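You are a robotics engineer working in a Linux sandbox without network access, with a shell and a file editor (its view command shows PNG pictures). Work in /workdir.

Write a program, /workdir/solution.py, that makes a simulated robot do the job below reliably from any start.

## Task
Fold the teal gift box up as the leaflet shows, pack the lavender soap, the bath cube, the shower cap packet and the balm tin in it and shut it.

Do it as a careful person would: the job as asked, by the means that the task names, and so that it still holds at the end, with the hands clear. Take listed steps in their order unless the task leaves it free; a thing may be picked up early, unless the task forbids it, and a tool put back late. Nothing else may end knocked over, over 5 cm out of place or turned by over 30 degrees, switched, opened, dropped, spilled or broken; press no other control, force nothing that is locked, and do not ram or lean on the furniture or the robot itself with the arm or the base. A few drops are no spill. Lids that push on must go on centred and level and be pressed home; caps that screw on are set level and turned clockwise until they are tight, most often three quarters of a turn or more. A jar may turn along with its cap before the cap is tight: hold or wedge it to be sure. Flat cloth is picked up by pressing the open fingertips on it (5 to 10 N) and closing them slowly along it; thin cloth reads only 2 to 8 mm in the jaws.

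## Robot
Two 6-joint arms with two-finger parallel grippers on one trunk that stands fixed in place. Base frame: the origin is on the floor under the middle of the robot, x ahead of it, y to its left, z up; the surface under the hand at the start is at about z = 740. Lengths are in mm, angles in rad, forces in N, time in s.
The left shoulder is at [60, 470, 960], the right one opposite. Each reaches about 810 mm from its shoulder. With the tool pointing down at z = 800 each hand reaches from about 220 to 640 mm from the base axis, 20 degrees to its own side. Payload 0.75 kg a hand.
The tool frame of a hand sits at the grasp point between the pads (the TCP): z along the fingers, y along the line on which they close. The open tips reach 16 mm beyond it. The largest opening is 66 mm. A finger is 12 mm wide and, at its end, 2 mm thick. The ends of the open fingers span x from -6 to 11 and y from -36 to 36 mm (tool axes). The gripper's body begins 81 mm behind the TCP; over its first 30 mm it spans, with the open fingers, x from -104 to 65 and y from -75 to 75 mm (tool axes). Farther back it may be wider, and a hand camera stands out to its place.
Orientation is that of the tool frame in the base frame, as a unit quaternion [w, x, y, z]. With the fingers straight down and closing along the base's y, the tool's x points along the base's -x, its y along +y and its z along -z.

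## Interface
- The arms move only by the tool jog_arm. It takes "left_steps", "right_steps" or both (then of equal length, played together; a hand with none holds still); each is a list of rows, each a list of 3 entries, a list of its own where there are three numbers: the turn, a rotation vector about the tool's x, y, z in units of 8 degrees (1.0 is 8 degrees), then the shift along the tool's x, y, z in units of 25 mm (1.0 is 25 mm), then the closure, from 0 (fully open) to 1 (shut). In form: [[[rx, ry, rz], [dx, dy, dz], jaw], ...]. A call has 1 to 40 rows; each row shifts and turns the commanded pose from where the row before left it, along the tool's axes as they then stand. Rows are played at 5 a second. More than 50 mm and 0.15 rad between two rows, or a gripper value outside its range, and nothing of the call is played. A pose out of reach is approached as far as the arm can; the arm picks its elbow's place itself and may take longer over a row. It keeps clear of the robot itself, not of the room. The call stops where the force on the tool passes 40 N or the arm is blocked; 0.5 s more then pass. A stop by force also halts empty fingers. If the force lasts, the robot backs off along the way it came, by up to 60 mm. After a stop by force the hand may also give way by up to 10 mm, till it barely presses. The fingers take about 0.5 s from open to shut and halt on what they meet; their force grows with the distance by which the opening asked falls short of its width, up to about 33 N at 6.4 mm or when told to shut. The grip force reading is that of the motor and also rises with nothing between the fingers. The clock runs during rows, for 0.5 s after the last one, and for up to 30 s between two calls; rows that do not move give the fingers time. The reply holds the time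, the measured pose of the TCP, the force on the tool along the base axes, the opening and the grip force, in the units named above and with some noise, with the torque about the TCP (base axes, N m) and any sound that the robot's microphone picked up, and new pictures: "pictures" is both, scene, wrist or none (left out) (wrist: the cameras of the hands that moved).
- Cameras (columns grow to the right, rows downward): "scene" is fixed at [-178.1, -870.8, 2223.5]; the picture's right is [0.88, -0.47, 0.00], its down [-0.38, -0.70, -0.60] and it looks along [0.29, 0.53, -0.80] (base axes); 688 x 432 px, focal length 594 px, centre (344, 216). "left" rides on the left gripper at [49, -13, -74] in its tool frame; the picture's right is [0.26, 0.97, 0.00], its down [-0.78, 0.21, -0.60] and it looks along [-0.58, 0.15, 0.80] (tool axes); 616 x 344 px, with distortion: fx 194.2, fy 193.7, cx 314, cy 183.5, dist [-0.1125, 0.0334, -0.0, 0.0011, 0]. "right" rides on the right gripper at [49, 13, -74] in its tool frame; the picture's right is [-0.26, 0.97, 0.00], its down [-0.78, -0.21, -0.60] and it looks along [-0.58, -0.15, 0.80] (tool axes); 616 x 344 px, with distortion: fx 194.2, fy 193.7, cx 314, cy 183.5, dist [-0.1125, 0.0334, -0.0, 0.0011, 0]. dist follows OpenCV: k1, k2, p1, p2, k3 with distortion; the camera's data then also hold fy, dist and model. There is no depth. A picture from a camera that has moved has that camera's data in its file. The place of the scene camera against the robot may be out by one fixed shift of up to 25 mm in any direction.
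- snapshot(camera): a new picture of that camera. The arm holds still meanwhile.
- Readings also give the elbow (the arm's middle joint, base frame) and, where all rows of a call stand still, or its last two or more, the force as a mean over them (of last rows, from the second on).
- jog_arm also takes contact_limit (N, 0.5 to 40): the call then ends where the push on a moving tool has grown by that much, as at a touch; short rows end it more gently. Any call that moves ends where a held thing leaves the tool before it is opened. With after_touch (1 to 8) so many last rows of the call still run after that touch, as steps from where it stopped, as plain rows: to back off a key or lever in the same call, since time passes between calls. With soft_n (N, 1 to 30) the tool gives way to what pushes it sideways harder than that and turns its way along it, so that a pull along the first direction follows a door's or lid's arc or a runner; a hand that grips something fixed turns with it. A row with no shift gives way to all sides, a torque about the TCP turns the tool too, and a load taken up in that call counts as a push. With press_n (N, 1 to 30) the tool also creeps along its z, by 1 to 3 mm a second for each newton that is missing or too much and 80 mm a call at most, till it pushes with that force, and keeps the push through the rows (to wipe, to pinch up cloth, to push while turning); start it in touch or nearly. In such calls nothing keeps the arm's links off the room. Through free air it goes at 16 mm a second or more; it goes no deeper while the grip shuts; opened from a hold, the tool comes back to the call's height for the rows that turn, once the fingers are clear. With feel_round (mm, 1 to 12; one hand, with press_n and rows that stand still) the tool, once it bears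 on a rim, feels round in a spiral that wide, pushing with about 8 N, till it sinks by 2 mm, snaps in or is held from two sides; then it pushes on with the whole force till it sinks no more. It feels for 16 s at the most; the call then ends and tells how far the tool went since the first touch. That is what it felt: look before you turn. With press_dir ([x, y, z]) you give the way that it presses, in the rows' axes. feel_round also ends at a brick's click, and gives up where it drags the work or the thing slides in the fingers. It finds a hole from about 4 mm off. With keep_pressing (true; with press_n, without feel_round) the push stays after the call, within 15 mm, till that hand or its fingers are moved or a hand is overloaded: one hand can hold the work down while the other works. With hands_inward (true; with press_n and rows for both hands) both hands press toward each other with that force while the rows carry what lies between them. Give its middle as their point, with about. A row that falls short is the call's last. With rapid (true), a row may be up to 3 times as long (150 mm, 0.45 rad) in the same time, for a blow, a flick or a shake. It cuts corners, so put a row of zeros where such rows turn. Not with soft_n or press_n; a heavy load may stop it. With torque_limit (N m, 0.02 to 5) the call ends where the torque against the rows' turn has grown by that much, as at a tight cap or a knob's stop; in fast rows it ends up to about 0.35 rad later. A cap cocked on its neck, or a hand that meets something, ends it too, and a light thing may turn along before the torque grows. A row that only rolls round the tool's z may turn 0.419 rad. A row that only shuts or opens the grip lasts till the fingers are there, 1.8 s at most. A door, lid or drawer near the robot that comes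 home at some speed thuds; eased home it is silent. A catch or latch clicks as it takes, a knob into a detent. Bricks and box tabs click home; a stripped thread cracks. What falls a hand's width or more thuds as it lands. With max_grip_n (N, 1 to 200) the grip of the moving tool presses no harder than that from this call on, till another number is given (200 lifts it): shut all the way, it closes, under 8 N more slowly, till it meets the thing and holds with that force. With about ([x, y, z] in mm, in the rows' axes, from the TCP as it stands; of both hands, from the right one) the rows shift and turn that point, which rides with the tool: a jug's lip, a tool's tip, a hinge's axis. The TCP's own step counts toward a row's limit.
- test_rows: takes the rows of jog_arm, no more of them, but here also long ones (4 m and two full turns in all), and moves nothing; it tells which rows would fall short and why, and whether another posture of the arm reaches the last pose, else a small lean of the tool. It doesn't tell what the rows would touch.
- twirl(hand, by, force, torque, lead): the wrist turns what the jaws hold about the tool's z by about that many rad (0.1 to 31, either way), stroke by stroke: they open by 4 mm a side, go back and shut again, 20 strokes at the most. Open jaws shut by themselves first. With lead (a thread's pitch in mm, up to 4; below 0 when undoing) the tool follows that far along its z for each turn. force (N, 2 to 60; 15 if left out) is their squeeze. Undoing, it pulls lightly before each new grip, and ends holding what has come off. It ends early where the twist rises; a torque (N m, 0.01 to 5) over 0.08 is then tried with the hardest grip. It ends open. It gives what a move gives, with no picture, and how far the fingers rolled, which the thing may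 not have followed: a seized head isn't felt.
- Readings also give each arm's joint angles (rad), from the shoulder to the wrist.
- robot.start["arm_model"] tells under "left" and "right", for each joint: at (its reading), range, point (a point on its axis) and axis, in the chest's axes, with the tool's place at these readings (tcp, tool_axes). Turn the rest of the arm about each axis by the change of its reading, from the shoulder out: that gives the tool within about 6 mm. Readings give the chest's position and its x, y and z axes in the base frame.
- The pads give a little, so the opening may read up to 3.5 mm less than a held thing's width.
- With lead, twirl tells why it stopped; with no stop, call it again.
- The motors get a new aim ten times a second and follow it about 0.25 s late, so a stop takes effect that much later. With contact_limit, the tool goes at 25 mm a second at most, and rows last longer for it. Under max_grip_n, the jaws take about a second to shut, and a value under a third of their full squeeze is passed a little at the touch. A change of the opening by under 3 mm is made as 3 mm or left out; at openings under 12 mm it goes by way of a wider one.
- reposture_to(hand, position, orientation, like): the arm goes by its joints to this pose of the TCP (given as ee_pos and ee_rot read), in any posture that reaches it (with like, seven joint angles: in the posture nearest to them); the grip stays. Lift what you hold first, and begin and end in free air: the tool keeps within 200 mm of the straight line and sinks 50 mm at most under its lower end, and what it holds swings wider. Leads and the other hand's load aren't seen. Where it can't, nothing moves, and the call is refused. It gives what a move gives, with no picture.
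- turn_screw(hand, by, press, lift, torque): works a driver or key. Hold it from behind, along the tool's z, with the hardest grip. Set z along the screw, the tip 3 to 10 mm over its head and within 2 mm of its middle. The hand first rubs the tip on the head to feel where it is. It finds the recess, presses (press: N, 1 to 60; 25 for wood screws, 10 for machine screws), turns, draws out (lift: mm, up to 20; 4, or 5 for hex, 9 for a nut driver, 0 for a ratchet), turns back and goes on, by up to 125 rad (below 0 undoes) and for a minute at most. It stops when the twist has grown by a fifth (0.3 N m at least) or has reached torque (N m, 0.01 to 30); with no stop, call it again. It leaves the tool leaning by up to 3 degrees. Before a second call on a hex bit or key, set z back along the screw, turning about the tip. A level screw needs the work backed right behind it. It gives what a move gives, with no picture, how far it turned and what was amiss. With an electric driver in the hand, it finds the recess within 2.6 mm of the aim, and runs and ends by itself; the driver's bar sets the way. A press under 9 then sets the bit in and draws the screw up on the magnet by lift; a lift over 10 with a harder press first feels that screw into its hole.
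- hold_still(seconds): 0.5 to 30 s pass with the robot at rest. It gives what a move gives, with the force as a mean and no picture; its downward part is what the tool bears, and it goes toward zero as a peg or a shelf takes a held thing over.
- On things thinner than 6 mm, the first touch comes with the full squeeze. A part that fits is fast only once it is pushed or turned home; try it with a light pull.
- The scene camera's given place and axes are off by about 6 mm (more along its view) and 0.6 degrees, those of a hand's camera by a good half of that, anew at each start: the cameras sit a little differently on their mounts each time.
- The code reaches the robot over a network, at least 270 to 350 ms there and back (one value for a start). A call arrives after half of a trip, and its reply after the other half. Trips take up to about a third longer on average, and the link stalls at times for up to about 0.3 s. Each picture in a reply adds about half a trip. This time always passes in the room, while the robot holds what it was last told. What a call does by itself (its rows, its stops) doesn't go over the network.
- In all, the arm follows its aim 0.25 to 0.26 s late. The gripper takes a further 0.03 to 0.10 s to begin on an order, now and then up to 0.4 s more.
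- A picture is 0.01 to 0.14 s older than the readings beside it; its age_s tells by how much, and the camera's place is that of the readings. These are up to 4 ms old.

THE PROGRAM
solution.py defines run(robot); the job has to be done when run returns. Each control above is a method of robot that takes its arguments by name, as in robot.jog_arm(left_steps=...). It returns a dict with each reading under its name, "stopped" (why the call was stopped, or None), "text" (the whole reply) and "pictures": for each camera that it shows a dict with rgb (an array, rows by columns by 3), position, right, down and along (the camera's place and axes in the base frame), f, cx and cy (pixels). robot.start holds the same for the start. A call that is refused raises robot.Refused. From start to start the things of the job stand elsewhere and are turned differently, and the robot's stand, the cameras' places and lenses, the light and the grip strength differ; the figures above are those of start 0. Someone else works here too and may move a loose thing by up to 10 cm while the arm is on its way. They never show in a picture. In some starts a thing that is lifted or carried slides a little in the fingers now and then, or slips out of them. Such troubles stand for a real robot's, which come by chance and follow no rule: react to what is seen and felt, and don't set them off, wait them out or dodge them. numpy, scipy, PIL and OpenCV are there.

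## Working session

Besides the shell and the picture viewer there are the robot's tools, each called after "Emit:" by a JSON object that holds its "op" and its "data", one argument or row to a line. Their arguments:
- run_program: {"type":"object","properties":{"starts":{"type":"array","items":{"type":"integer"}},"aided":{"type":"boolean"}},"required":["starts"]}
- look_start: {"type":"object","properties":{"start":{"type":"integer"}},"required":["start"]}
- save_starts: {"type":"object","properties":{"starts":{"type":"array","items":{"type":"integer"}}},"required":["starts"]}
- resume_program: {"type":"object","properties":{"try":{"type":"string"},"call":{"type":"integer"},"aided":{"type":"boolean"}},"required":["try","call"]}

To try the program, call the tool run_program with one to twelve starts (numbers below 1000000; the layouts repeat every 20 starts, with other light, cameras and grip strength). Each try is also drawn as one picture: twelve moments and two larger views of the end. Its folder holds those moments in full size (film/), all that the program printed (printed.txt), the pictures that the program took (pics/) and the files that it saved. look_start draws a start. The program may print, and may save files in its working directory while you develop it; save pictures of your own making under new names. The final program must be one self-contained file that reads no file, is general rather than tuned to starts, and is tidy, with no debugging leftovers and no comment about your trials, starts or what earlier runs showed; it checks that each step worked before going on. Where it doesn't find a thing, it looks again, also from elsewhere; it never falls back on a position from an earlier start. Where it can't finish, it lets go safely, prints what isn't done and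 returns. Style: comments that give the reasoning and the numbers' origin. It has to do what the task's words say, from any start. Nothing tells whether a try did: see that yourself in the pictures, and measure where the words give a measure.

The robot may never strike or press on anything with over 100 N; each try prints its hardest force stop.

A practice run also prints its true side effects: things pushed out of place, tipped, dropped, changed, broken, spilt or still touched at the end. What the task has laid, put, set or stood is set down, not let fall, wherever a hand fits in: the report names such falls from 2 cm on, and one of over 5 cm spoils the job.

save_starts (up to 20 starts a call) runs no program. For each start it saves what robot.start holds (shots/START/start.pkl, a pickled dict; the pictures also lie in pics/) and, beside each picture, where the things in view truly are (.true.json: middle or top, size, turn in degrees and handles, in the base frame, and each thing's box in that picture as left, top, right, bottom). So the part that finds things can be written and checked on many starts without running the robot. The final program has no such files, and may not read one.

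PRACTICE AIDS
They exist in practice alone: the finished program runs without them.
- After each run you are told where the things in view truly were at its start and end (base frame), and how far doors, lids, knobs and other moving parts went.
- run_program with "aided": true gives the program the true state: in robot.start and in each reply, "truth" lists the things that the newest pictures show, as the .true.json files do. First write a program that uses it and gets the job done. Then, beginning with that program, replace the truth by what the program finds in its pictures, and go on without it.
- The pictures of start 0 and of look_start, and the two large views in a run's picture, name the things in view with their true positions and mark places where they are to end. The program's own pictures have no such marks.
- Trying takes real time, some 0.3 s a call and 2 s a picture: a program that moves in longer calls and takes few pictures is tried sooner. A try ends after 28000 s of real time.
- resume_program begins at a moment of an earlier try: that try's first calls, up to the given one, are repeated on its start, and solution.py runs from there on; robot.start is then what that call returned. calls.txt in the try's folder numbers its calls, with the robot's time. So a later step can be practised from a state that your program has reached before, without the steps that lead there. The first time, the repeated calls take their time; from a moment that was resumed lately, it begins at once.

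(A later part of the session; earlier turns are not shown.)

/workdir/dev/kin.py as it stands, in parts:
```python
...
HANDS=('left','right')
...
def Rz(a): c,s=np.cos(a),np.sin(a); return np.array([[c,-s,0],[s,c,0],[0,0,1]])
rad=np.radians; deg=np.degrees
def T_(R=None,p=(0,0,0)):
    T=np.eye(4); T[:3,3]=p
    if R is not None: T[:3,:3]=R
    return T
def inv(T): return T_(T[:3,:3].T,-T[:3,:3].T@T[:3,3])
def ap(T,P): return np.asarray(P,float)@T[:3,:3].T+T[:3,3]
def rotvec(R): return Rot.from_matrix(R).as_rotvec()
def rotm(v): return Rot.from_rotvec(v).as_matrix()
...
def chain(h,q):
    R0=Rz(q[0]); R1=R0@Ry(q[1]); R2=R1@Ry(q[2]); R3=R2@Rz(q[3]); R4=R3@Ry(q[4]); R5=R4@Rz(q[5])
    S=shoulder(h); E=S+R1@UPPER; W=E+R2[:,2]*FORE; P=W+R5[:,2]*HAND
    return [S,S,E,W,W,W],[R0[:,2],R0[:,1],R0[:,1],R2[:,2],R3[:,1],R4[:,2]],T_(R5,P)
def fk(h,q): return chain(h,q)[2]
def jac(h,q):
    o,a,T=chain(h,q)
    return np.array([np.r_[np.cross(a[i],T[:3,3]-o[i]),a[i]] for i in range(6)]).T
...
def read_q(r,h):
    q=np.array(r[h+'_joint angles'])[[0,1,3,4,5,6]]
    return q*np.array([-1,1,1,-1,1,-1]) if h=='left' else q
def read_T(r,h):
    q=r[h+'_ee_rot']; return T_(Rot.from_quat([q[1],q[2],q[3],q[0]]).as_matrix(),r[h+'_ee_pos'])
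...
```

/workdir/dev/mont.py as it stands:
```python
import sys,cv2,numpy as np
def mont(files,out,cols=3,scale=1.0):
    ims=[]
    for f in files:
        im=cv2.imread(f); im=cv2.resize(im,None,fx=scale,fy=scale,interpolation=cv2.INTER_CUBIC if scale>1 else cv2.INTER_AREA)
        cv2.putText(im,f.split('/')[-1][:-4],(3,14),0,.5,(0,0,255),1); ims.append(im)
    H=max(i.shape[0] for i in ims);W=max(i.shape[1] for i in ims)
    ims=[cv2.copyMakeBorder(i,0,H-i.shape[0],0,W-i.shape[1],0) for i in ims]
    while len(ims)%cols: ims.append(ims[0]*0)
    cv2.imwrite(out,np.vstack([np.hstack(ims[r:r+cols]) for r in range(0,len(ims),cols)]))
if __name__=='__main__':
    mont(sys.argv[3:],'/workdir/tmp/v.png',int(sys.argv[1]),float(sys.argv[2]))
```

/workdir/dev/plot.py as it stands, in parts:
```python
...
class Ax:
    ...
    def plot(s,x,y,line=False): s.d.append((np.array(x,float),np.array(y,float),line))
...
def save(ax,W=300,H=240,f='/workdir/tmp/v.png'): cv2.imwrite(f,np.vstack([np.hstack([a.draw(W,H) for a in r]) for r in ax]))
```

View /workdir/tmp/v.png

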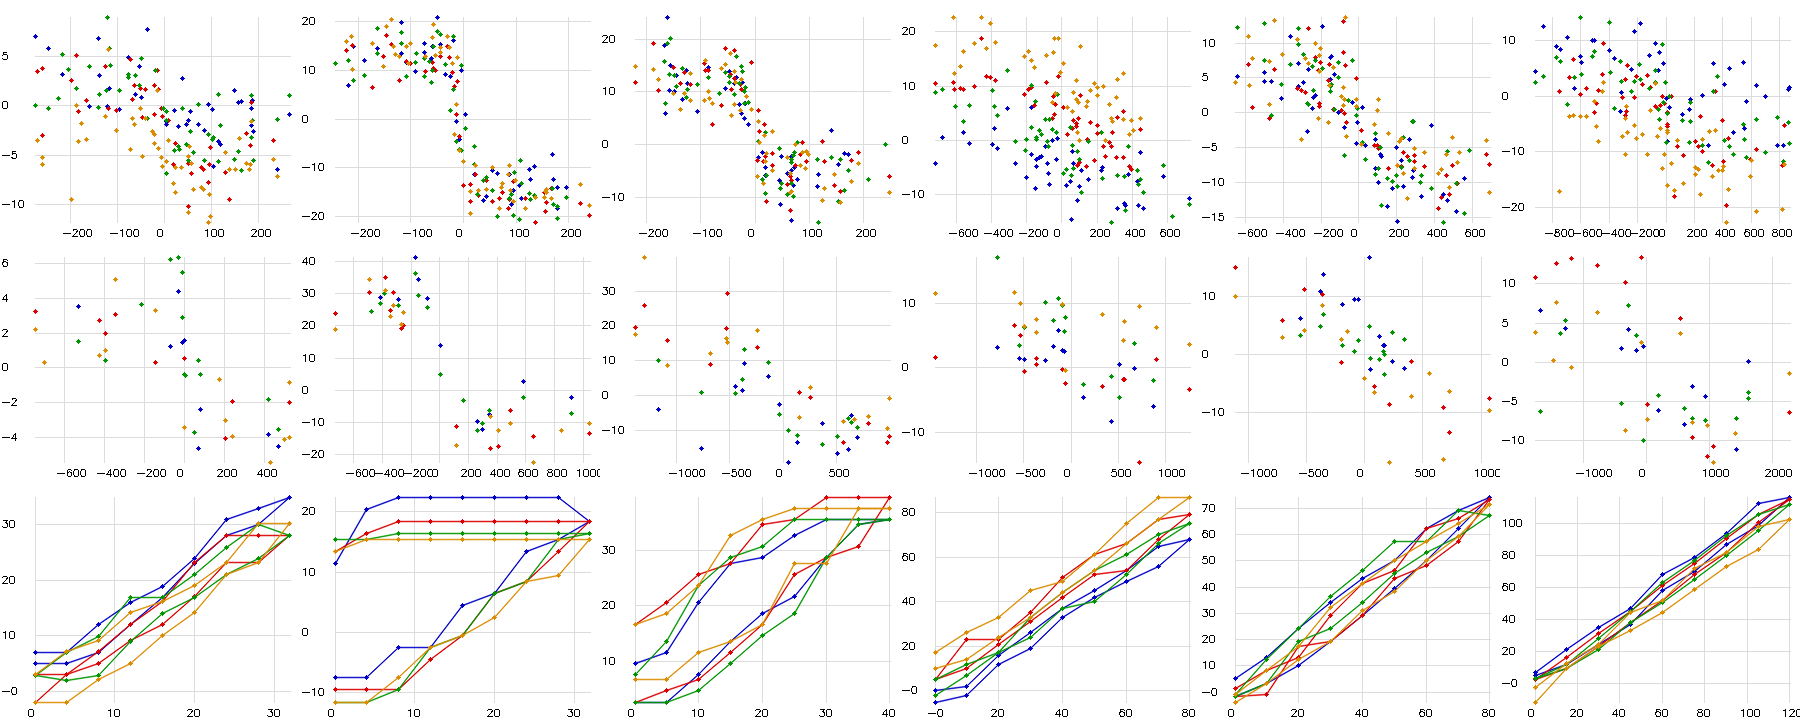

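```bash
cd /workdir
cd runs/003_start19/pics; ls | head -80 | tr '\n' ' '; python3 /workdir/dev/mont.py 3 1 $(ls *.png | sed -n '4,9p;20,22p')
```

```text
000_left.json 000_left.png 000_right.json 000_right.png 000_scene.json 000_scene.png 180_left.json 180_left.png 181_left.json 181_left.png 182_left.json 182_left.png 184_left.json 184_left.png 185_left.json 185_left.png 186_left.json 186_left.png 187_left.json 187_left.png 188_left.json 188_left.png 190_left.json 190_left.png 191_left.json 191_left.png 192_left.json 192_left.png 193_left.json 193_left.png 194_left.json 194_left.png 196_left.json 196_left.png 198_right.json 198_right.png 200_right.json 200_right.png 201_right.json 201_right.png 202_right.json 202_right.png 203_right.json 203_right.png 205_right.json 205_right.png 206_right.json 206_right.png 207_right.json 207_right.png 208_right.json 208_right.png 210_right.json 210_right.png 211_right.json 211_right.png 212_right.json 212_right.png 213_right.json 213_right.png 214_right.json 214_right.png 
```

View /workdir/tmp/v.png

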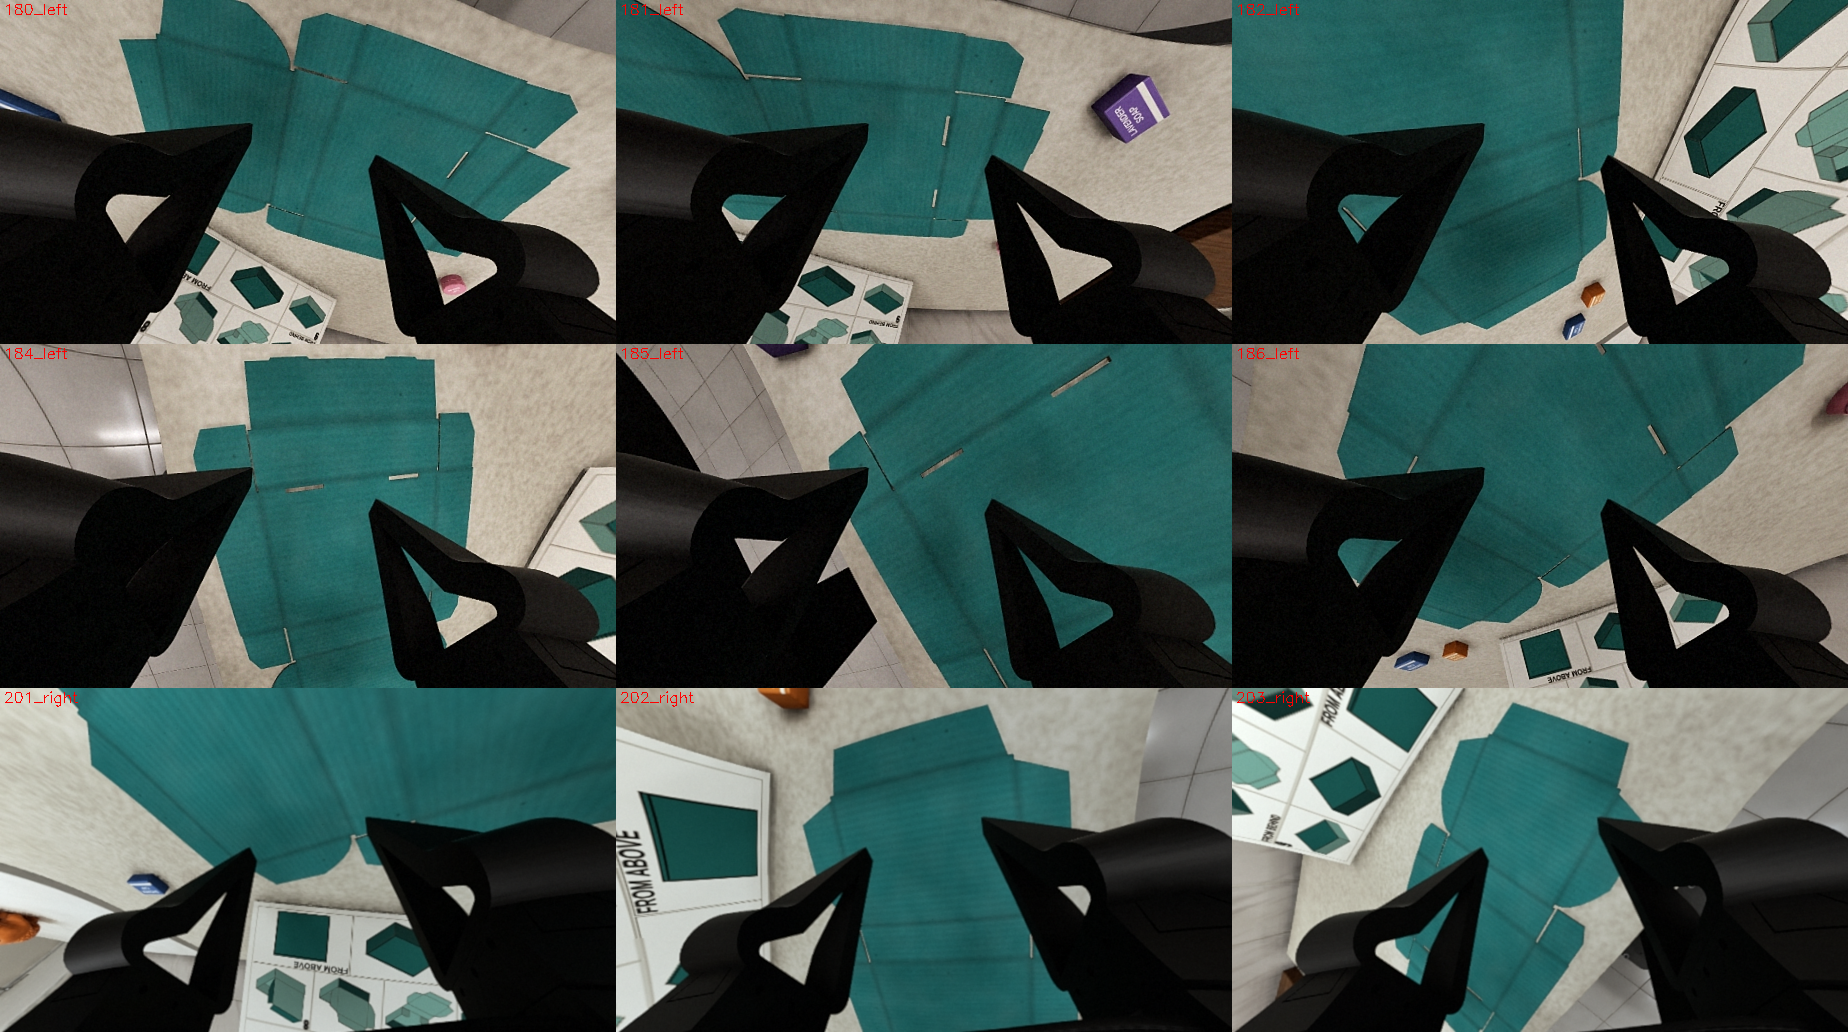

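```bash
cd /workdir; cat > dev/t4.py <<'E'
import sys; sys.path.insert(0,'/workdir/dev')
from kin import *
from scipy.optimize import least_squares
from scipy.ndimage import map_coordinates
HALF=np.array([(0,328),(77,328),(87,284),(93,283.6),(93,279),(138,262),(138,185),(127,161),(110,143),(93,136),(93,131.5),(95.5,131.5),(95.5,128),(97,128),(97,132),(137,132),(146,120),(146,77),(148,77),(148,-77),(146,-77),(146,-123),(137,-136),(97,-136),(97,-131.5),(93,-131.5),(93,-187.5),(72,-187.5),(70,-189.5),(38,-189.5),(36,-187.5),(0,-187.5)],float)
def outline(H): return np.vstack([H[1:-1],(H[1:-1]*[-1,1])[::-1]])
def proj(c,T,P):
    X=ap(inv(T),P); x=X[...,0]/X[...,2]; y=X[...,1]/X[...,2]; r2=x*x+y*y
    k1,k2,p1,p2,k3=c.get('dist',[0]*5); g=1+k1*r2+k2*r2*r2+k3*r2**3
    u=(x*g+2*p1*x*y+p2*(r2+2*x*x))*c['f']+c['cx']-.5; v=(y*g+p1*(r2+2*y*y)+2*p2*x*y)*c.get('fy',c['f'])+c['cy']-.5
    return np.stack([u,v],-1),(X[...,2]>10)&(r2<6)
def camT(c):
    U,_,V=np.linalg.svd(np.array([c['right'],c['down'],c['along']]).T); return T_(U@V,c['position'])
def classes(rgb):
    f=rgb.astype(np.float32); R,G,B=f[...,0],f[...,1],f[...,2]
    teal=(G-R>.25*G+6)&(B>.6*G)&(B<1.45*G); dark=(f.max(-1)<70)&~teal
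    return teal,dark
def samples(H,step=5):
    O=outline(H); P=[];N=[];I=[]
    for i,(a,b) in enumerate(zip(O,np.roll(O,-1,0))):
        L=np.linalg.norm(b-a)
        if L<8: continue
        d=(b-a)/L
        for u in np.linspace(3,L-3,max(1,int(L/step))): P.append(a+d*u);N.append([-d[1],d[0]]);I.append(i)
    return np.array(P),np.array(N),np.array(I)
TH=1.6
def measure(c,T,P,N,rng):
    teal,dark=c['cls']; P3=np.c_[P,0*P[:,0]]; N3=np.c_[N,0*P[:,0]]
    P3[:,2]=np.where(((T[:3,3]-P3)*N3).sum(1)>0,0,TH)
    uv,ok=proj(c,T,P3); t=proj(c,T,P3+np.cross(N3,[0,0,1]))[0]-uv; t/=np.linalg.norm(t,axis=1)[:,None]; n=np.c_[t[:,1],-t[:,0]]
    n*=np.sign(((proj(c,T,P3+N3)[0]-uv)*n).sum(1))[:,None]
    s=np.arange(-rng-3,rng+3.01,.5); Q=uv[:,None]+s[None,:,None]*n[:,None]; X,Y=Q[...,0].astype('f4'),Q[...,1].astype('f4')
    g=lambda im,b:cv2.remap(im,X,Y,cv2.INTER_LINEAR,borderValue=b)
    R=g(c['R'],np.nan); tl=g(teal.astype('f4'),0); li=g((~teal&~dark).astype('f4'),0)
    sc=(R[:,8:-4]-R[:,4:-8])*(tl[:,:-12]>.5)*(li[:,12:]>.5); sc=np.nan_to_num(sc); ss=s[6:-6]
    k=np.argmax(sc*np.exp(-.5*(ss/rng)**2),1); i=np.arange(len(k)); good=ok&(sc[i,k]>30)&(k>0)&(k<len(ss)-1); k=np.clip(k,1,len(ss)-2)
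    a,b,cc=sc[i,k-1],sc[i,k],sc[i,k+1]; d=ss[k]+.5*np.clip(.5*(a-cc)/(a-2*b+cc-1e-6),-1,1)
    return P3,uv+d[:,None]*n,n,good
def fit(c,T,H,ranges=(35,25,15,8,4,3,3)):
    P,N,I=samples(H)
    for rng in ranges:
        P3,m,n,g=measure(c,T,P,N,rng)
        if g.sum()<15: return T,0,9
        D=lambda x:T@T_(rotm(x[:3]/200),x[3:])
        f=lambda x:np.r_[((proj(c,D(x),P3[g])[0]-m[g])*n[g]).sum(1),x*.003*rng]
        o=least_squares(f,np.zeros(6),loss='cauchy',f_scale=rng/6); T=D(o.x)
    return T,g.sum(),np.median(np.abs(o.fun[:-6]))
if __name__=='__main__':
  V=[]
  for st in (19,11):
    L=pickle.load(open(f'runs/003_start{st}/log.pkl','rb'))
    for l in L:
        if l['tag']!='view': continue
        h=l['hands'][0]; r=l['r']; c=r['pictures'][h]; c['cls']=classes(c['rgb']); c['R']=c['rgb'][...,0].astype('f4')
        b=[t for t in r['truth'] if t['name']=='teal gift box']
        if b: B=T_(Rz(rad(b[0]['yaw'])),np.r_[b[0]['centre'][:2],740])
        T0=inv(B)@camT(c); T,n,e=fit(c,T0,HALF)
        print(st,h,B[:2,3],n,'%.2f'%e,B[:3,:3]@(T[:3,3]-T0[:3,3]),deg(B[:3,:3]@rotvec(T[:3,:3]@T0[:3,:3].T)))
        V.append(dict(st=st,h=h,c=c,T=T,B=B,r=r,n=n,e=e,qc=l['qc'][h]))
  pickle.dump(V,open('tmp/views.pkl','wb'))
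  # orthophoto
  k=3; X,Y=np.meshgrid(np.arange(-160,160,1/k),np.arange(340,-200,-1/k)); A=np.zeros(X.shape+(3,));W=np.zeros(X.shape)
  for v in V:
    if v['n']<80 or v['e']>.8: continue
    P=np.stack([X,Y,0*X+TH],-1); uv,ok=proj(v['c'],v['T'],P); uv=uv.astype('f4'); d=P-v['T'][:3,3]; d2=(d*d).sum(-1)
    w=cv2.remap(cv2.erode((~v['c']['cls'][1]).astype('f4'),np.ones((5,5))),uv[...,0],uv[...,1],1)*ok*(d[...,2]**2/d2)**6/d2**2
    A+=w[...,None]*cv2.remap(v['c']['rgb'][...,::-1],uv[...,0],uv[...,1],cv2.INTER_CUBIC); W+=w
  im=(A/(W[...,None]+1e-30)).astype('u1'); cv2.imwrite('tmp/ortho.png',im)
  O=outline(HALF); cv2.polylines(im,[np.int32(np.c_[(O[:,0]+160)*k,(340-O[:,1])*k]*8)],True,(0,0,255),1,cv2.LINE_AA,3); cv2.imwrite('tmp/v.png',cv2.rotate(im,cv2.ROTATE_90_CLOCKWISE))
E
python3 dev/t4.py
```

```text
19 left [440.  63.] 226 0.23 [-8.5 -3.9 -1. ] [-0.2 -3.   1.6]
19 left [440.  63.] 184 0.28 [-5.7 -5.4 -1.7] [-0.  -3.4  0.5]
19 left [440.  63.] 129 0.13 [-12.9  -9.8   4.1] [-1.3 -3.5  0.3]
19 left [440.  63.] 175 0.32 [ -7.8 -11.8   1.6] [-0.5 -4.1 -0.3]
19 left [440.  63.] 63 0.14 [-11.9 -14.7   3. ] [ 0.7 -5.5 -0.6]
19 left [440.  63.] 147 0.31 [-4.2 -9.9  1.6] [ 0.1 -2.9  1.1]
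19 left [440.  63.] 91 0.41 [-3.7 -7.4 -1.6] [ 3.7 -1.7  0.6]
19 left [440.  63.] 180 0.14 [-8.8 -6.3  0.9] [-1.  -3.7  0.7]
19 left [440.  63.] 153 0.31 [-8.3 -8.3 -1.9] [ 0.  -4.7  0. ]
19 left [440.  63.] 256 0.22 [-4.8 -4.8  2. ] [ 2.1 -2.3  1. ]
19 left [440.  63.] 155 0.25 [-6.  -1.2 -3. ] [ 1.6 -1.7  0.9]
19 left [440.  63.] 223 0.18 [-6.3 -6.2  2.1] [ 0.7 -3.2  0.7]
19 left [440.  63.] 117 0.16 [-8.7 -0.8 -2.7] [ 1.7 -1.2  0.5]
19 left [440.  63.] 188 0.20 [-7.4 -9.4  2.4] [ 0.2 -3.1  0.2]
19 right [440.  63.] 116 0.32 [ 3.3 -2.2  8.3] [-1.   3.7 -0.7]
19 right [440.  63.] 204 0.16 [-2.9 -8.5  4.2] [ 0.   1.6 -0. ]
19 right [440.  63.] 85 0.11 [4.7 5.6 4. ] [-0.8  3.2 -0.3]
19 right [440.  63.] 105 0.13 [-3.8 -5.3  6.6] [ 0.   2.5 -0.2]
19 right [440.  63.] 216 0.20 [-1.1 -6.7  6.4] [-1.7  2.2 -1.4]
19 right [440.  63.] 98 0.17 [ 9.3 -4.4 10.7] [3.1 2.1 0.1]
19 right [440.  63.] 91 0.21 [-4.1 -8.7  5.7] [-1.1  1.7 -1.8]
19 right [440.  63.] 229 0.14 [-4.3 -6.1  6.5] [-0.7  2.1 -0.7]
19 right [440.  63.] 204 0.13 [-0.6 -9.   4.4] [1.1 1.2 0.1]
19 right [440.  63.] 238 0.26 [-1.8 -5.9  6.7] [ 0.1  2.2 -0.3]
19 right [440.  63.] 170 0.20 [ 1.1 -2.1  5.7] [-0.8  3.3  0.2]
19 right [440.  63.] 64 0.13 [-4.1 -2.6  4.3] [1.5 1.4 0.3]
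19 right [440.  63.] 172 0.18 [-0.9 -5.9  4.1] [-0.7  1.9  0. ]
19 right [440.  63.] 106 0.24 [ 5.  -6.5 11.7] [3.6 1.7 0.8]
11 left [445.  64.] 215 0.20 [-6.8 -3.  -8. ] [ 3.9 -5.8 -3.7]
11 left [445.  64.] 182 0.28 [-3.8 -2.8 -6.4] [ 4.2 -5.  -5.9]
11 left [445.  64.] 91 0.15 [ -3.2 -10.    9.3] [ 4.6 -5.3 -4.2]
11 left [445.  64.] 175 0.33 [  3.1 -14.6   9. ] [ 4.7 -4.2 -5.7]
11 left [445.  64.] 69 0.10 [ -3.1 -19.3   9.5] [ 5.3 -5.7 -5.5]
11 left [445.  64.] 151 0.27 [ 1.3 -6.6  1.6] [ 4.8 -4.2 -4.4]
11 left [445.  64.] 95 0.21 [-5.2 -3.4 -4.4] [ 5.2 -1.8 -6.5]
11 left [445.  64.] 189 0.21 [-1.4 -8.5  3.6] [ 4.2 -5.6 -4.3]
11 left [445.  64.] 155 0.36 [-0.1 -8.7  3.5] [ 4.3 -4.9 -5.1]
11 left [445.  64.] 248 0.20 [ 0.7 -3.3  0.8] [ 5.8 -2.9 -6.4]
11 left [445.  64.] 158 0.20 [ -8.8   0.5 -10.8] [ 4.7 -4.3 -5.9]
11 left [445.  64.] 235 0.18 [ 3.4 -6.1  3.3] [ 5.  -3.7 -6.5]
11 left [445.  64.] 135 0.11 [-16.3  -3.3 -11.4] [ 4.4 -4.2 -6.9]
11 left [445.  64.] 136 0.12 [ 2.7 -8.1  3.7] [ 4.4 -3.4 -7.3]
11 right [445.  64.] 115 0.26 [-5.3  0.3 -4. ] [ 2.4 -1.7 -1.9]
11 right [445.  64.] 202 0.16 [-4.   2.6 -1.1] [ 1.8 -0.4 -3.2]
11 right [445.  64.] 100 0.10 [ 2.3  9.2 -5.2] [ 1.3 -1.1 -3. ]
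11 right [445.  64.] 114 0.16 [-8.6 -0.  -5.9] [ 2.3 -2.5 -2. ]
11 right [445.  64.] 233 0.29 [-6.4  0.6 -5.1] [ 3.3 -0.7 -1.7]
11 right [445.  64.] 79 0.21 [-1.3  2.1 -4.3] [-0.4 -0.4 -3.1]
11 right [444.  61.] 91 0.11 [-6.  -0.3 -5.8] [ 3.2 -1.1 -1.6]
11 right [444.  61.] 245 0.15 [-4.4  2.9 -4.2] [ 2.4 -1.2 -2.4]
11 right [444.  61.] 183 0.14 [-4.7 -1.6 -0.6] [ 0.5 -0.8 -3.7]
11 right [444.  61.] 231 0.21 [-6.2  1.5 -3.9] [ 1.7 -1.6 -2.9]
11 right [444.  61.] 151 0.21 [-5.2  4.8 -5. ] [ 2.1 -1.5 -1.8]
11 right [444.  61.] 70 0.09 [ -6.1   2.1 -12. ] [ 1.6 -4.1 -1.8]
11 right [444.  61.] 161 0.22 [-8.   3.3 -6.7] [ 2.5 -1.  -2.5]
11 right [444.  61.] 73 0.16 [-2.5  0.7 -4.2] [ 0.5 -0.9 -2.9]
```

View /workdir/tmp/v.png

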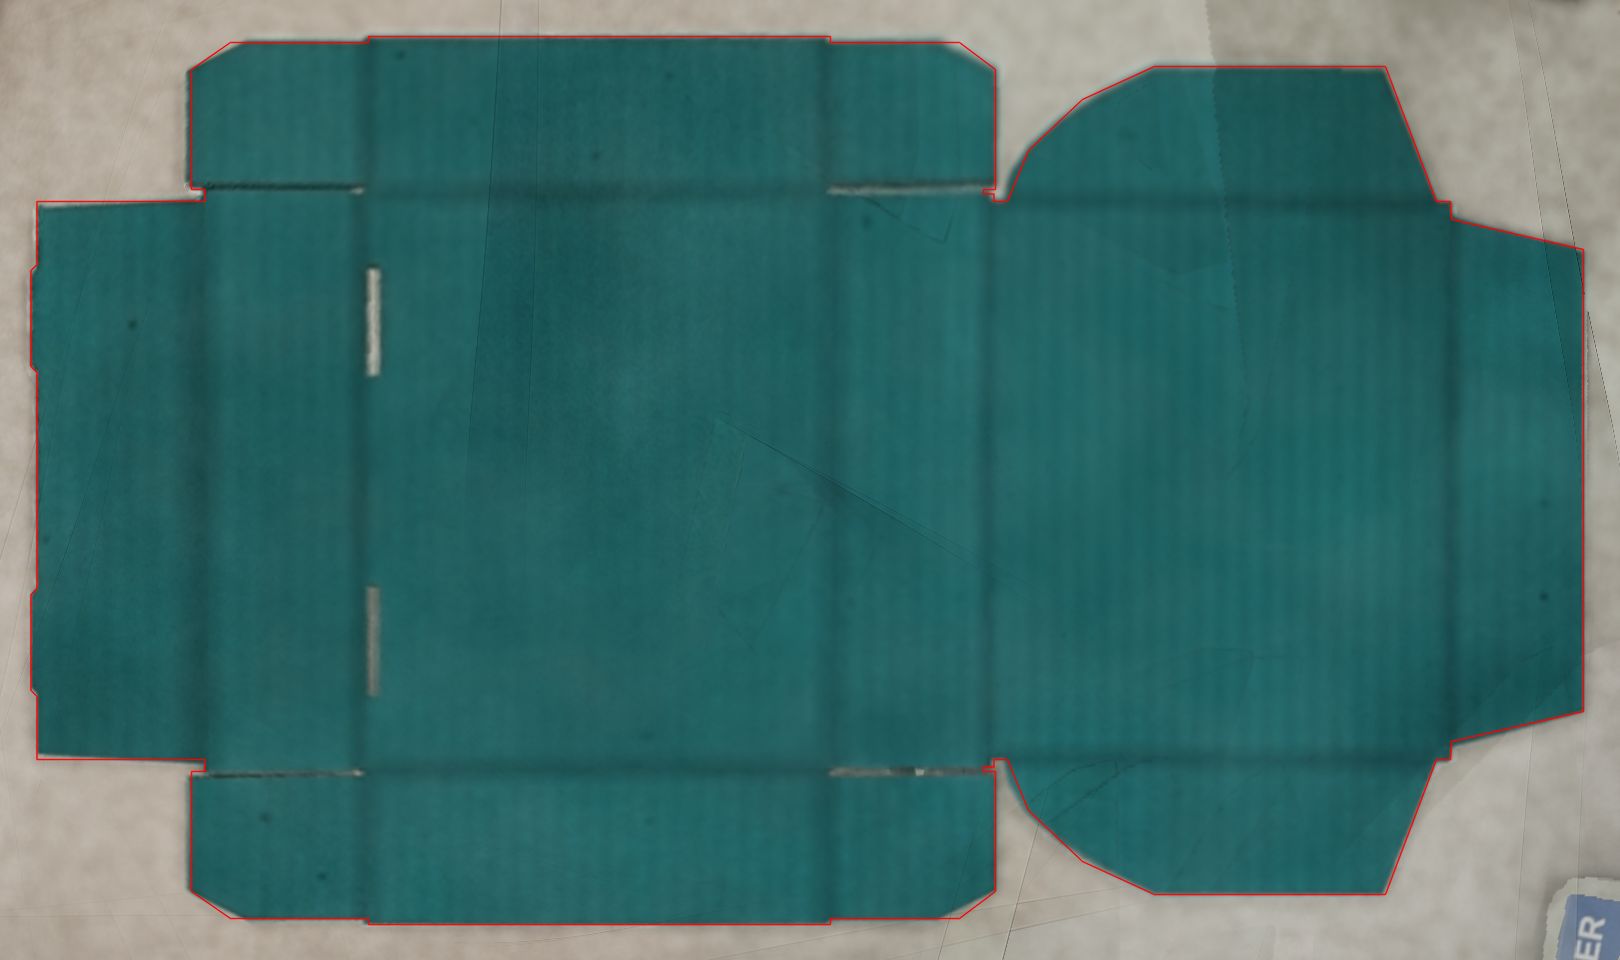

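```bash
cd /workdir; cat > dev/t5.py <<'E'
import sys; sys.path.insert(0,'/workdir/dev')
from t4 import *
import t4
V=pickle.load(open('tmp/views.pkl','rb'))
H=HALF.copy()
H[[15,16]]=[(137,132),(146,116)]; H[14]=(98,132); H[13]=(98,128); H[21]=(146,-120); H[23]=(98,-136); H[24]=(98,-131.5); H[26]=(91,-187.5)
np.set_printoptions(precision=2)
for it in range(6):
    rowsA=[];rhs=[];O=outline(H);nO=len(O)
    for vi,v in enumerate(V):
        v['T'],v['n'],v['e']=fit(v['c'],v['T'],H,(3,3))
        P,N,I=samples(H,3); P3,m,n,g=measure(v['c'],v['T'],P,N,3); P3,m,n,P,N,I=[a[g] for a in(P3,m,n,P,N,I)]
        f=lambda T,Q:((proj(v['c'],T,Q)[0]-m)*n).sum(1)
        r=f(v['T'],P3); Jp=np.array([(f(v['T']@T_(rotm(x[:3]/200),x[3:]),P3)-r)/.01 for x in np.eye(6)*.01]).T
        dn=(f(v['T'],P3+.01*np.c_[N,0*r])-r)/.01; dz=(f(v['T'],P3+[0,0,.01])-r)/.01*(P3[:,2]>0)
        J=np.zeros((len(r),H.size+1+4)); J[:,H.size]=dz; J[:,H.size+1+(v['st']==19)*2+(v['h']=='left')]=1
        u=np.linalg.norm(P-O[I],axis=1)/np.linalg.norm(O[(I+1)%nO]-O[I],axis=1)
        for k in range(len(r)):
            for j,w in((I[k],1-u[k]),((I[k]+1)%nO,u[k])):
                hj,sx=(j+1,1) if j<nO//2 else (nO-j,-1)
                J[k,2*hj]+=w*dn[k]*N[k,0]*sx; J[k,2*hj+1]+=w*dn[k]*N[k,1]
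        w=1/np.sqrt(1+(r/.6)**2); J*=w[:,None]; Jp*=w[:,None]; r=r*w
        Q=np.eye(len(r))-Jp@np.linalg.pinv(Jp); rowsA.append(Q@J); rhs.append(Q@r)
    A=np.vstack(rowsA); b=np.concatenate(rhs); n=A.shape[1]
    pr=np.eye(n)*.3; pr[2*1+1,2*1+1]=100; pr[2*27+1,2*27+1]=100;pr[2*26+1,2*26+1]=100
    x=np.linalg.lstsq(np.vstack([A,pr]),np.r_[-b,np.zeros(n)],rcond=None)[0]
    H+=x[:H.size].reshape(-1,2); t4.TH+=x[H.size]; print(it,np.median(np.abs(b)),t4.TH,x[-4:])
print(H.round(1).tolist())
pickle.dump(V,open('tmp/views.pkl','wb')); np.save('tmp/H.npy',H)
E
python3 dev/t5.py
```

```text
0 0.1683690035987889 1.912151294643803 [-0.3  -0.2  -0.31 -0.13]
1 0.07573967969962421 1.9245691083934655 [-0.25 -0.21 -0.28 -0.12]
2 0.07389155276199358 1.928790478117414 [-0.26 -0.21 -0.28 -0.12]
3 0.07334449149069339 1.9357153231301953 [-0.27 -0.21 -0.29 -0.12]
4 0.07366774422384204 1.9191726563814677 [-0.25 -0.2  -0.28 -0.12]
5 0.07364427759646926 1.916282675889628 [-0.25 -0.2  -0.27 -0.12]
[[0.0, 328.0], [76.6, 328.0], [88.1, 284.3], [93.0, 283.6], [92.9, 278.8], [137.5, 261.1], [137.5, 184.8], [123.0, 157.8], [108.2, 141.2], [93.2, 135.6], [93.0, 131.5], [95.5, 131.5], [95.5, 128.0], [98.0, 128.0], [98.0, 133.7], [136.6, 133.8], [146.6, 113.7], [146.5, 77.0], [148.0, 77.0], [148.0, -77.0], [146.5, -77.0], [146.6, -117.6], [136.6, -137.8], [98.0, -137.8], [98.0, -131.5], [94.0, -131.5], [90.9, -187.5], [72.0, -187.5], [70.0, -189.5], [38.0, -189.5], [36.0, -187.6], [-0.0, -187.5]]
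```

```bash
cd /workdir; cat > dev/t6.py <<'E'
import sys; sys.path.insert(0,'/workdir/dev')
from t4 import *
V=pickle.load(open('tmp/views.pkl','rb'))
np.set_printoptions(precision=2)
def grav(h,q):
    o,a,T=chain(h,q); S,E,W=o[1],o[2],o[3]; z=T[:3,2]
    M=[(0.8,S+(E-S)*.7,1),(0.32,E+(W-E)*.35,2),(0.41,E+(W-E)*.83,3),(0.12,W+z*45,4),(0.85,W+z*105-T[:3,0]*25,5)]
    return np.array([sum(np.cross(c-o[j],[0,0,-9.81e-3*m])@a[j] for m,c,k in M if k>=j) for j in range(6)])
for st in (19,11):
  for h in HANDS:
    W=[v for v in V if v['st']==st and v['h']==h and v['n']>85]
    if st==11 and h=='right': W=[v for v in W if v['B'][0,3]==444]
    for v in W:
        v['Tr']=read_T(v['r'],h); v['q']=read_q(v['r'],h); v['M']=inv(v['Tr'])@camT(v['c']); v['g']=grav(h,v['q'])
    B=W[0]['B']
    def res(x,mode):
        out=[]
        for v in W:
            q=v['q']; dq=x[:6]/1000
            if mode&1: dq=dq+x[15:21]/1000*v['g']
            if mode&2: dq=dq+x[21:27]/1000*np.tanh(v['g']/.1)
            if mode&4: dq=dq+x[27:33]/1000*np.clip((v['qc']-q)/.004,-1,1)
            if mode&8: dq=dq+x[33:39]/1000*(q-[0,.5,1.3,0,1.2,0])
            Tt=fk(h,q+dq)@v['M']@T_(rotm(x[6:9]/1000),x[9:12])
            Tm=B@T_(Rz(x[12]/1000),[x[13],x[14],0])@v['T']
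            out+=list(Tt[:3,3]-Tm[:3,3])+list(rotvec(Tt[:3,:3]@Tm[:3,:3].T)*200)
        return np.r_[out,x[:6]/100,x[6:9]/20,x[9:12]/6,x[12]/10,x[13:15]*2,x[15:]/50]
    for mode in (0,1,3,5,9):
        o=least_squares(res,np.zeros(39),args=(mode,),loss='soft_l1'); r=o.fun[:6*len(W)].reshape(-1,6); x=o.x
        print(st,h,len(W),mode,'rms',np.sqrt((r**2).mean(0)),'off',x[:6].round(0),'cam',x[6:12].round(1),'c',x[15:21].round(0) if mode else '', {3:x[21:27],5:x[27:33],9:x[33:39]}.get(mode,np.zeros(0)).round(0))
print(np.array([v['g'] for v in W]))
E
python3 dev/t6.py
```

```text
19 left 13 0 rms [0.44 0.62 0.38 0.43 0.46 0.6 ] off [-31.  -4.  11.  49. -42. -58.] cam [-1.3  1.2  0.1  0.4  2.7 -2.1] c  []
19 left 13 1 rms [0.52 0.7  0.34 0.48 0.33 0.29] off [-30. -15.  12.  49. -47. -61.] cam [-1.   0.5 -0.8  0.3  2.6 -1.9] c [ -0.   1.   2.   3.   6. -66.] []
19 left 13 3 rms [0.49 0.69 0.37 0.47 0.32 0.28] off [-30. -12.  10.  50. -48. -61.] cam [-0.7  0.4 -0.9  0.3  2.7 -2.1] c [ 0.  1.  2.  0. 34. -3.] [ -0.  -3.   3.   0.  -5. -11.]
19 left 13 5 rms [0.5  0.69 0.34 0.41 0.29 0.21] off [-31. -17.  11.  50. -47. -62.] cam [-1.6  0.1 -1.   0.4  2.7 -1.8] c [  0.   1.   2.   5.   4. -57.] [-0. -1.  0.  2. -1. -2.]
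19 left 13 9 rms [0.33 0.44 0.35 0.47 0.38 0.31] off [-30.  14.  27.  50. -49. -61.] cam [-1.4  0.4 -1.1  0.3  2.9 -2.1] c [ -0.  -3.  -0.   8.   0. -74.] [  0.   7. -15.   3.  -5.  -1.]
19 right 13 0 rms [0.61 0.49 0.43 0.34 0.49 0.32] off [-19.  -1.   1.  35.  23. -32.] cam [ 0.1  2.8 -0.8  3.2  1.4 -7.3] c  []
19 right 13 1 rms [0.62 0.51 0.42 0.37 0.48 0.32] off [-19.  -1.   1.  35.  23. -32.] cam [ 0.2  3.  -0.8  3.1  1.4 -7.3] c [-0. -0. -0. -2. -2.  7.] []
19 right 13 3 rms [0.62 0.51 0.42 0.37 0.46 0.33] off [-19.  -1.   1.  35.  23. -31.] cam [-0.1  3.  -0.8  3.1  1.5 -7.3] c [-0.  0. -0.  5.  0.  2.] [-0. -0.  0. -2. -1.  1.]
19 right 13 5 rms [0.58 0.61 0.43 0.4  0.43 0.32] off [-18.   6.  -3.  35.  21. -32.] cam [ 0.9  3.4 -0.6  3.1  1.8 -8.1] c [-0. -0.  1. -5. -4.  4.] [-2.  1.  0. -1.  1. -0.]
19 right 13 9 rms [0.52 0.55 0.47 0.41 0.53 0.33] off [-11.   7.  -8.  36.  21. -31.] cam [ 0.8  2.7 -1.   3.   2.5 -8.7] c [-0. -0.  1. -5. -6. 15.] [-8. -1.  1.  0. -1.  1.]
11 left 13 0 rms [0.38 0.65 0.4  0.67 0.41 0.36] off [-41.  13. -15. 126.   8.  18.] cam [ 0.3 -3.4 -0.1 -0.2  0.1 -2. ] c  []
11 left 13 1 rms [0.44 0.72 0.37 0.51 0.33 0.4 ] off [-41.  19. -19. 126.  10.  19.] cam [-0.3 -3.3  0.1 -0.2  0.  -1.7] c [-0. -1.  0.  7.  2. 33.] []
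11 left 13 3 rms [0.47 0.7  0.39 0.47 0.3  0.43] off [-42.  15. -15. 126.  11.  20.] cam [-0.7 -3.1  0.1 -0.2 -0.  -1.4] c [ 0. -1.  0. -1. -7. -5.] [-0.  4. -4.  3.  2.  8.]
11 left 13 5 rms [0.39 0.72 0.37 0.51 0.32 0.4 ] off [-41.  17. -15. 126.  10.  20.] cam [-0.2 -3.3  0.  -0.3 -0.  -1.6] c [ 0. -0. -1.  7.  1. 37.] [ 0. -0. -1. -1.  0. -0.]
11 left 13 9 rms [0.37 0.56 0.32 0.42 0.33 0.47] off [-49.  -6.  -9. 126.   8.  19.] cam [ 1.6 -3.5 -0.1 -0.4  0.4 -3. ] c [ 0.  3. -3. -5.  8. 67.] [ -9. -17.   3.  -9.   4.  -1.]
11 right 6 0 rms [0.61 0.69 0.57 0.32 0.31 0.34] off [  6.  -4.   6.   5. -35.  55.] cam [-0.2 -4.4 -2.1  2.3 -3.9  0.1] c  []
11 right 6 1 rms [0.51 0.67 0.5  0.34 0.23 0.28] off [  5.   7.  -8.   6. -34.  55.] cam [-1.9 -6.6 -3.7  2.3 -3.  -0. ] c [ -0.  -1.   4.   7. -10.   4.] []
11 right 6 3 rms [0.48 0.69 0.47 0.32 0.21 0.26] off [  6.   6.  -6.   6. -34.  55.] cam [-1.7 -6.7 -3.8  2.3 -2.9 -0.1] c [ -0.  -1.   4.  16. -17.   1.] [ 0.  1. -1. -3.  1. -1.]
11 right 6 5 rms [0.41 0.65 0.38 0.34 0.22 0.33] off [  6.  -0.  -2.   7. -33.  55.] cam [-2.6 -7.1 -3.9  1.9 -3.3  0.1] c [  0.  -0.   3.   8. -10.   8.] [ 1. -1. -1.  1. -0. -1.]
11 right 6 9 rms [0.28 0.38 0.4  0.26 0.41 0.32] off [  6.   9.  23.   4. -36.  55.] cam [-2.  -5.3 -2.5  1.7 -3.8  0.2] c [-0. -2. -3.  3. -2.  1.] [  1.  -5. -13.  -3.  -3.  -1.]
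[[ 0.    7.45  2.72  0.26 -0.21 -0.05]
 [ 0.    6.52  3.27  0.05  0.23 -0.06]
 [ 0.    8.75  3.53 -0.41  0.   -0.05]
 [ 0.    7.52  3.35 -0.09  0.06  0.  ]
 [ 0.   10.79  4.3   0.34  0.1  -0.08]
 [ 0.    9.54  4.2   0.05  0.26 -0.04]]
```

```bash
cd /workdir
cat > dev/t7.py <<'E'
import sys; sys.path.insert(0,'/workdir/dev')
from kin import *
np.set_printoptions(precision=2)
def grav(h,q):
    o,a,T=chain(h,q); S,E,W=o[1],o[2],o[3]; z=T[:3,2]
    M=[(0.8,S+(E-S)*.7,1),(0.32,E+(W-E)*.35,2),(0.41,E+(W-E)*.83,3),(0.12,W+z*45,4),(0.85,W+z*105-T[:3,0]*25,5)]
    return np.array([sum(np.cross(c-o[j],[0,0,-9.81e-3*m])@a[j] for m,c,k in M if k>=j) for j in range(6)])
for st in (19,11):
  L=pickle.load(open(f'runs/003_start{st}/log.pkl','rb'))
  for h in HANDS:
    qc=np.array([l['qc'][h] for l in L]); qm=np.array([read_q(l['r'],h) for l in L]); tag=np.array([l['tag'] for l in L]); mv=np.array([h in l['hands'] for l in L])
    dq=np.diff(qc,axis=0,prepend=qc[:1]); e=(qm-qc)*1000; g=np.array([grav(h,q) for q in qm])
    tau=np.array([jac(h,q).T@np.r_[np.array(l['r'][h+'_ft_force'])/1000,l['r'][h+'_moment']] for q,l in zip(qm,L)])
    print(st,h)
    for j in range(6):
        k=mv&(np.abs(dq[:,j])>.05); s=np.sign(dq[k,j]); A=np.c_[s*0+1,s,g[k,j],s*np.abs(g[k,j])]
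        x=np.linalg.lstsq(np.vstack([A,np.eye(4)*.3]),np.r_[e[k,j],0,0,0,0],rcond=None)[0]; r=e[k,j]-A@x
        A2=np.c_[e[mv,j]/1000,g[mv,j],np.ones(mv.sum())]; y=np.linalg.lstsq(A2,tau[mv,j],rcond=None)[0]
        # periodic part
        best=max((np.abs((r*np.exp(1j*w*qm[k,j])).mean())*2,w) for w in np.arange(5,400,.5))
        print('  ',j,x,'rms %.1f'%r.std(),'kp',y,'%.2f'%(tau[mv,j]-A2@y).std(),np.array(best))
E
python3 dev/t7.py
```

```text
19 left
   0 [ 0.49 -2.36  0.    0.  ] rms 2.2 kp [16.01  0.    0.01] 0.34 [  1.44 103.5 ]
   1 [-15.38  -6.64   3.23  -1.5 ] rms 2.6 kp [15.99  0.05  0.01] 0.64 [  1.96 290.5 ]
   2 [-6.38 -7.27  1.89 -0.02] rms 6.5 kp [156.8    0.73  -3.34] 1.37 [5.34 7.5 ]
   3 [-3.69 -3.41  8.68  2.64] rms 4.0 kp [9.68 0.23 0.06] 0.16 [  2.59 195.  ]
   4 [-0.67 -5.63  0.39 -1.88] rms 4.5 kp [20.76  0.48 -0.19] 1.10 [  3.34 328.  ]
   5 [ 2.15 -4.81 -9.43 13.21] rms 4.2 kp [ 1.86 -0.22 -0.01] 0.03 [  3.34 371.5 ]
19 right
   0 [-1.59 -3.33  0.    0.  ] rms 2.4 kp [59.98  0.    0.12] 0.45 [  1.25 130.5 ]
   1 [-13.38  -5.68   2.46  -1.92] rms 2.9 kp [13.51  0.13 -0.33] 0.77 [  1.78 306.  ]
   2 [ 14.44 -15.97  -2.47   1.4 ] rms 4.6 kp [228.8    0.34  -2.54] 1.18 [  2.84 278.5 ]
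   3 [ 2.59 -3.03  8.95  1.78] rms 4.4 kp [ 9.26  0.08 -0.06] 0.19 [  2.93 329.  ]
   4 [-1.77 -4.93  3.92 -4.22] rms 3.7 kp [-24.41   0.53  -0.18] 1.23 [  2.39 245.5 ]
   5 [ -3.03  -5.95 -29.45   0.55] rms 4.7 kp [ 1.7  -0.22  0.  ] 0.03 [  3.22 182.  ]
11 left
   0 [ 0.03 -2.74  0.    0.  ] rms 2.3 kp [28.19  0.    0.05] 0.32 [  1.36 270.5 ]
   1 [-17.4   -9.21   3.18  -1.17] rms 2.8 kp [ 9.34  0.09 -0.11] 0.82 [  1.61 308.  ]
   2 [-9.35 -2.81  2.89 -1.42] rms 4.5 kp [238.6    0.37  -1.98] 1.30 [3.31 8.  ]
   3 [ 0.79 -3.42  6.55 -6.54] rms 4.3 kp [13.47  0.33  0.02] 0.17 [ 2.53 59.5 ]
   4 [-1.8  -4.69  8.29  0.68] rms 4.3 kp [41.67  0.28 -0.03] 1.26 [ 2.44 23.  ]
   5 [-1.3  -5.29  2.97  8.1 ] rms 4.0 kp [ 3.17 -0.32 -0.  ] 0.03 [  2.64 127.  ]
11 right
   0 [-3.51 -2.17  0.    0.  ] rms 3.3 kp [22.14  0.    0.11] 0.37 [  2.37 180.  ]
   1 [-8.95 -6.51  1.91 -1.77] rms 2.9 kp [24.54  0.08 -0.08] 0.70 [  1.64 267.5 ]
   2 [ 3.77 -5.22  0.02 -1.1 ] rms 5.1 kp [199.82   0.03  -1.19] 1.17 [ 2.73 10.5 ]
   3 [ 9.19 -3.06 10.21  4.1 ] rms 4.2 kp [ 2.84  0.22 -0.07] 0.16 [ 2.78 67.  ]
   4 [-1.21 -5.59  4.82 -0.6 ] rms 4.5 kp [-16.29   0.46  -0.18] 1.15 [ 3.  64.5]
   5 [ -7.82  -4.66 -24.41  11.97] rms 5.1 kp [ 1.2  -0.2   0.01] 0.03 [  3.34 247.  ]
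```

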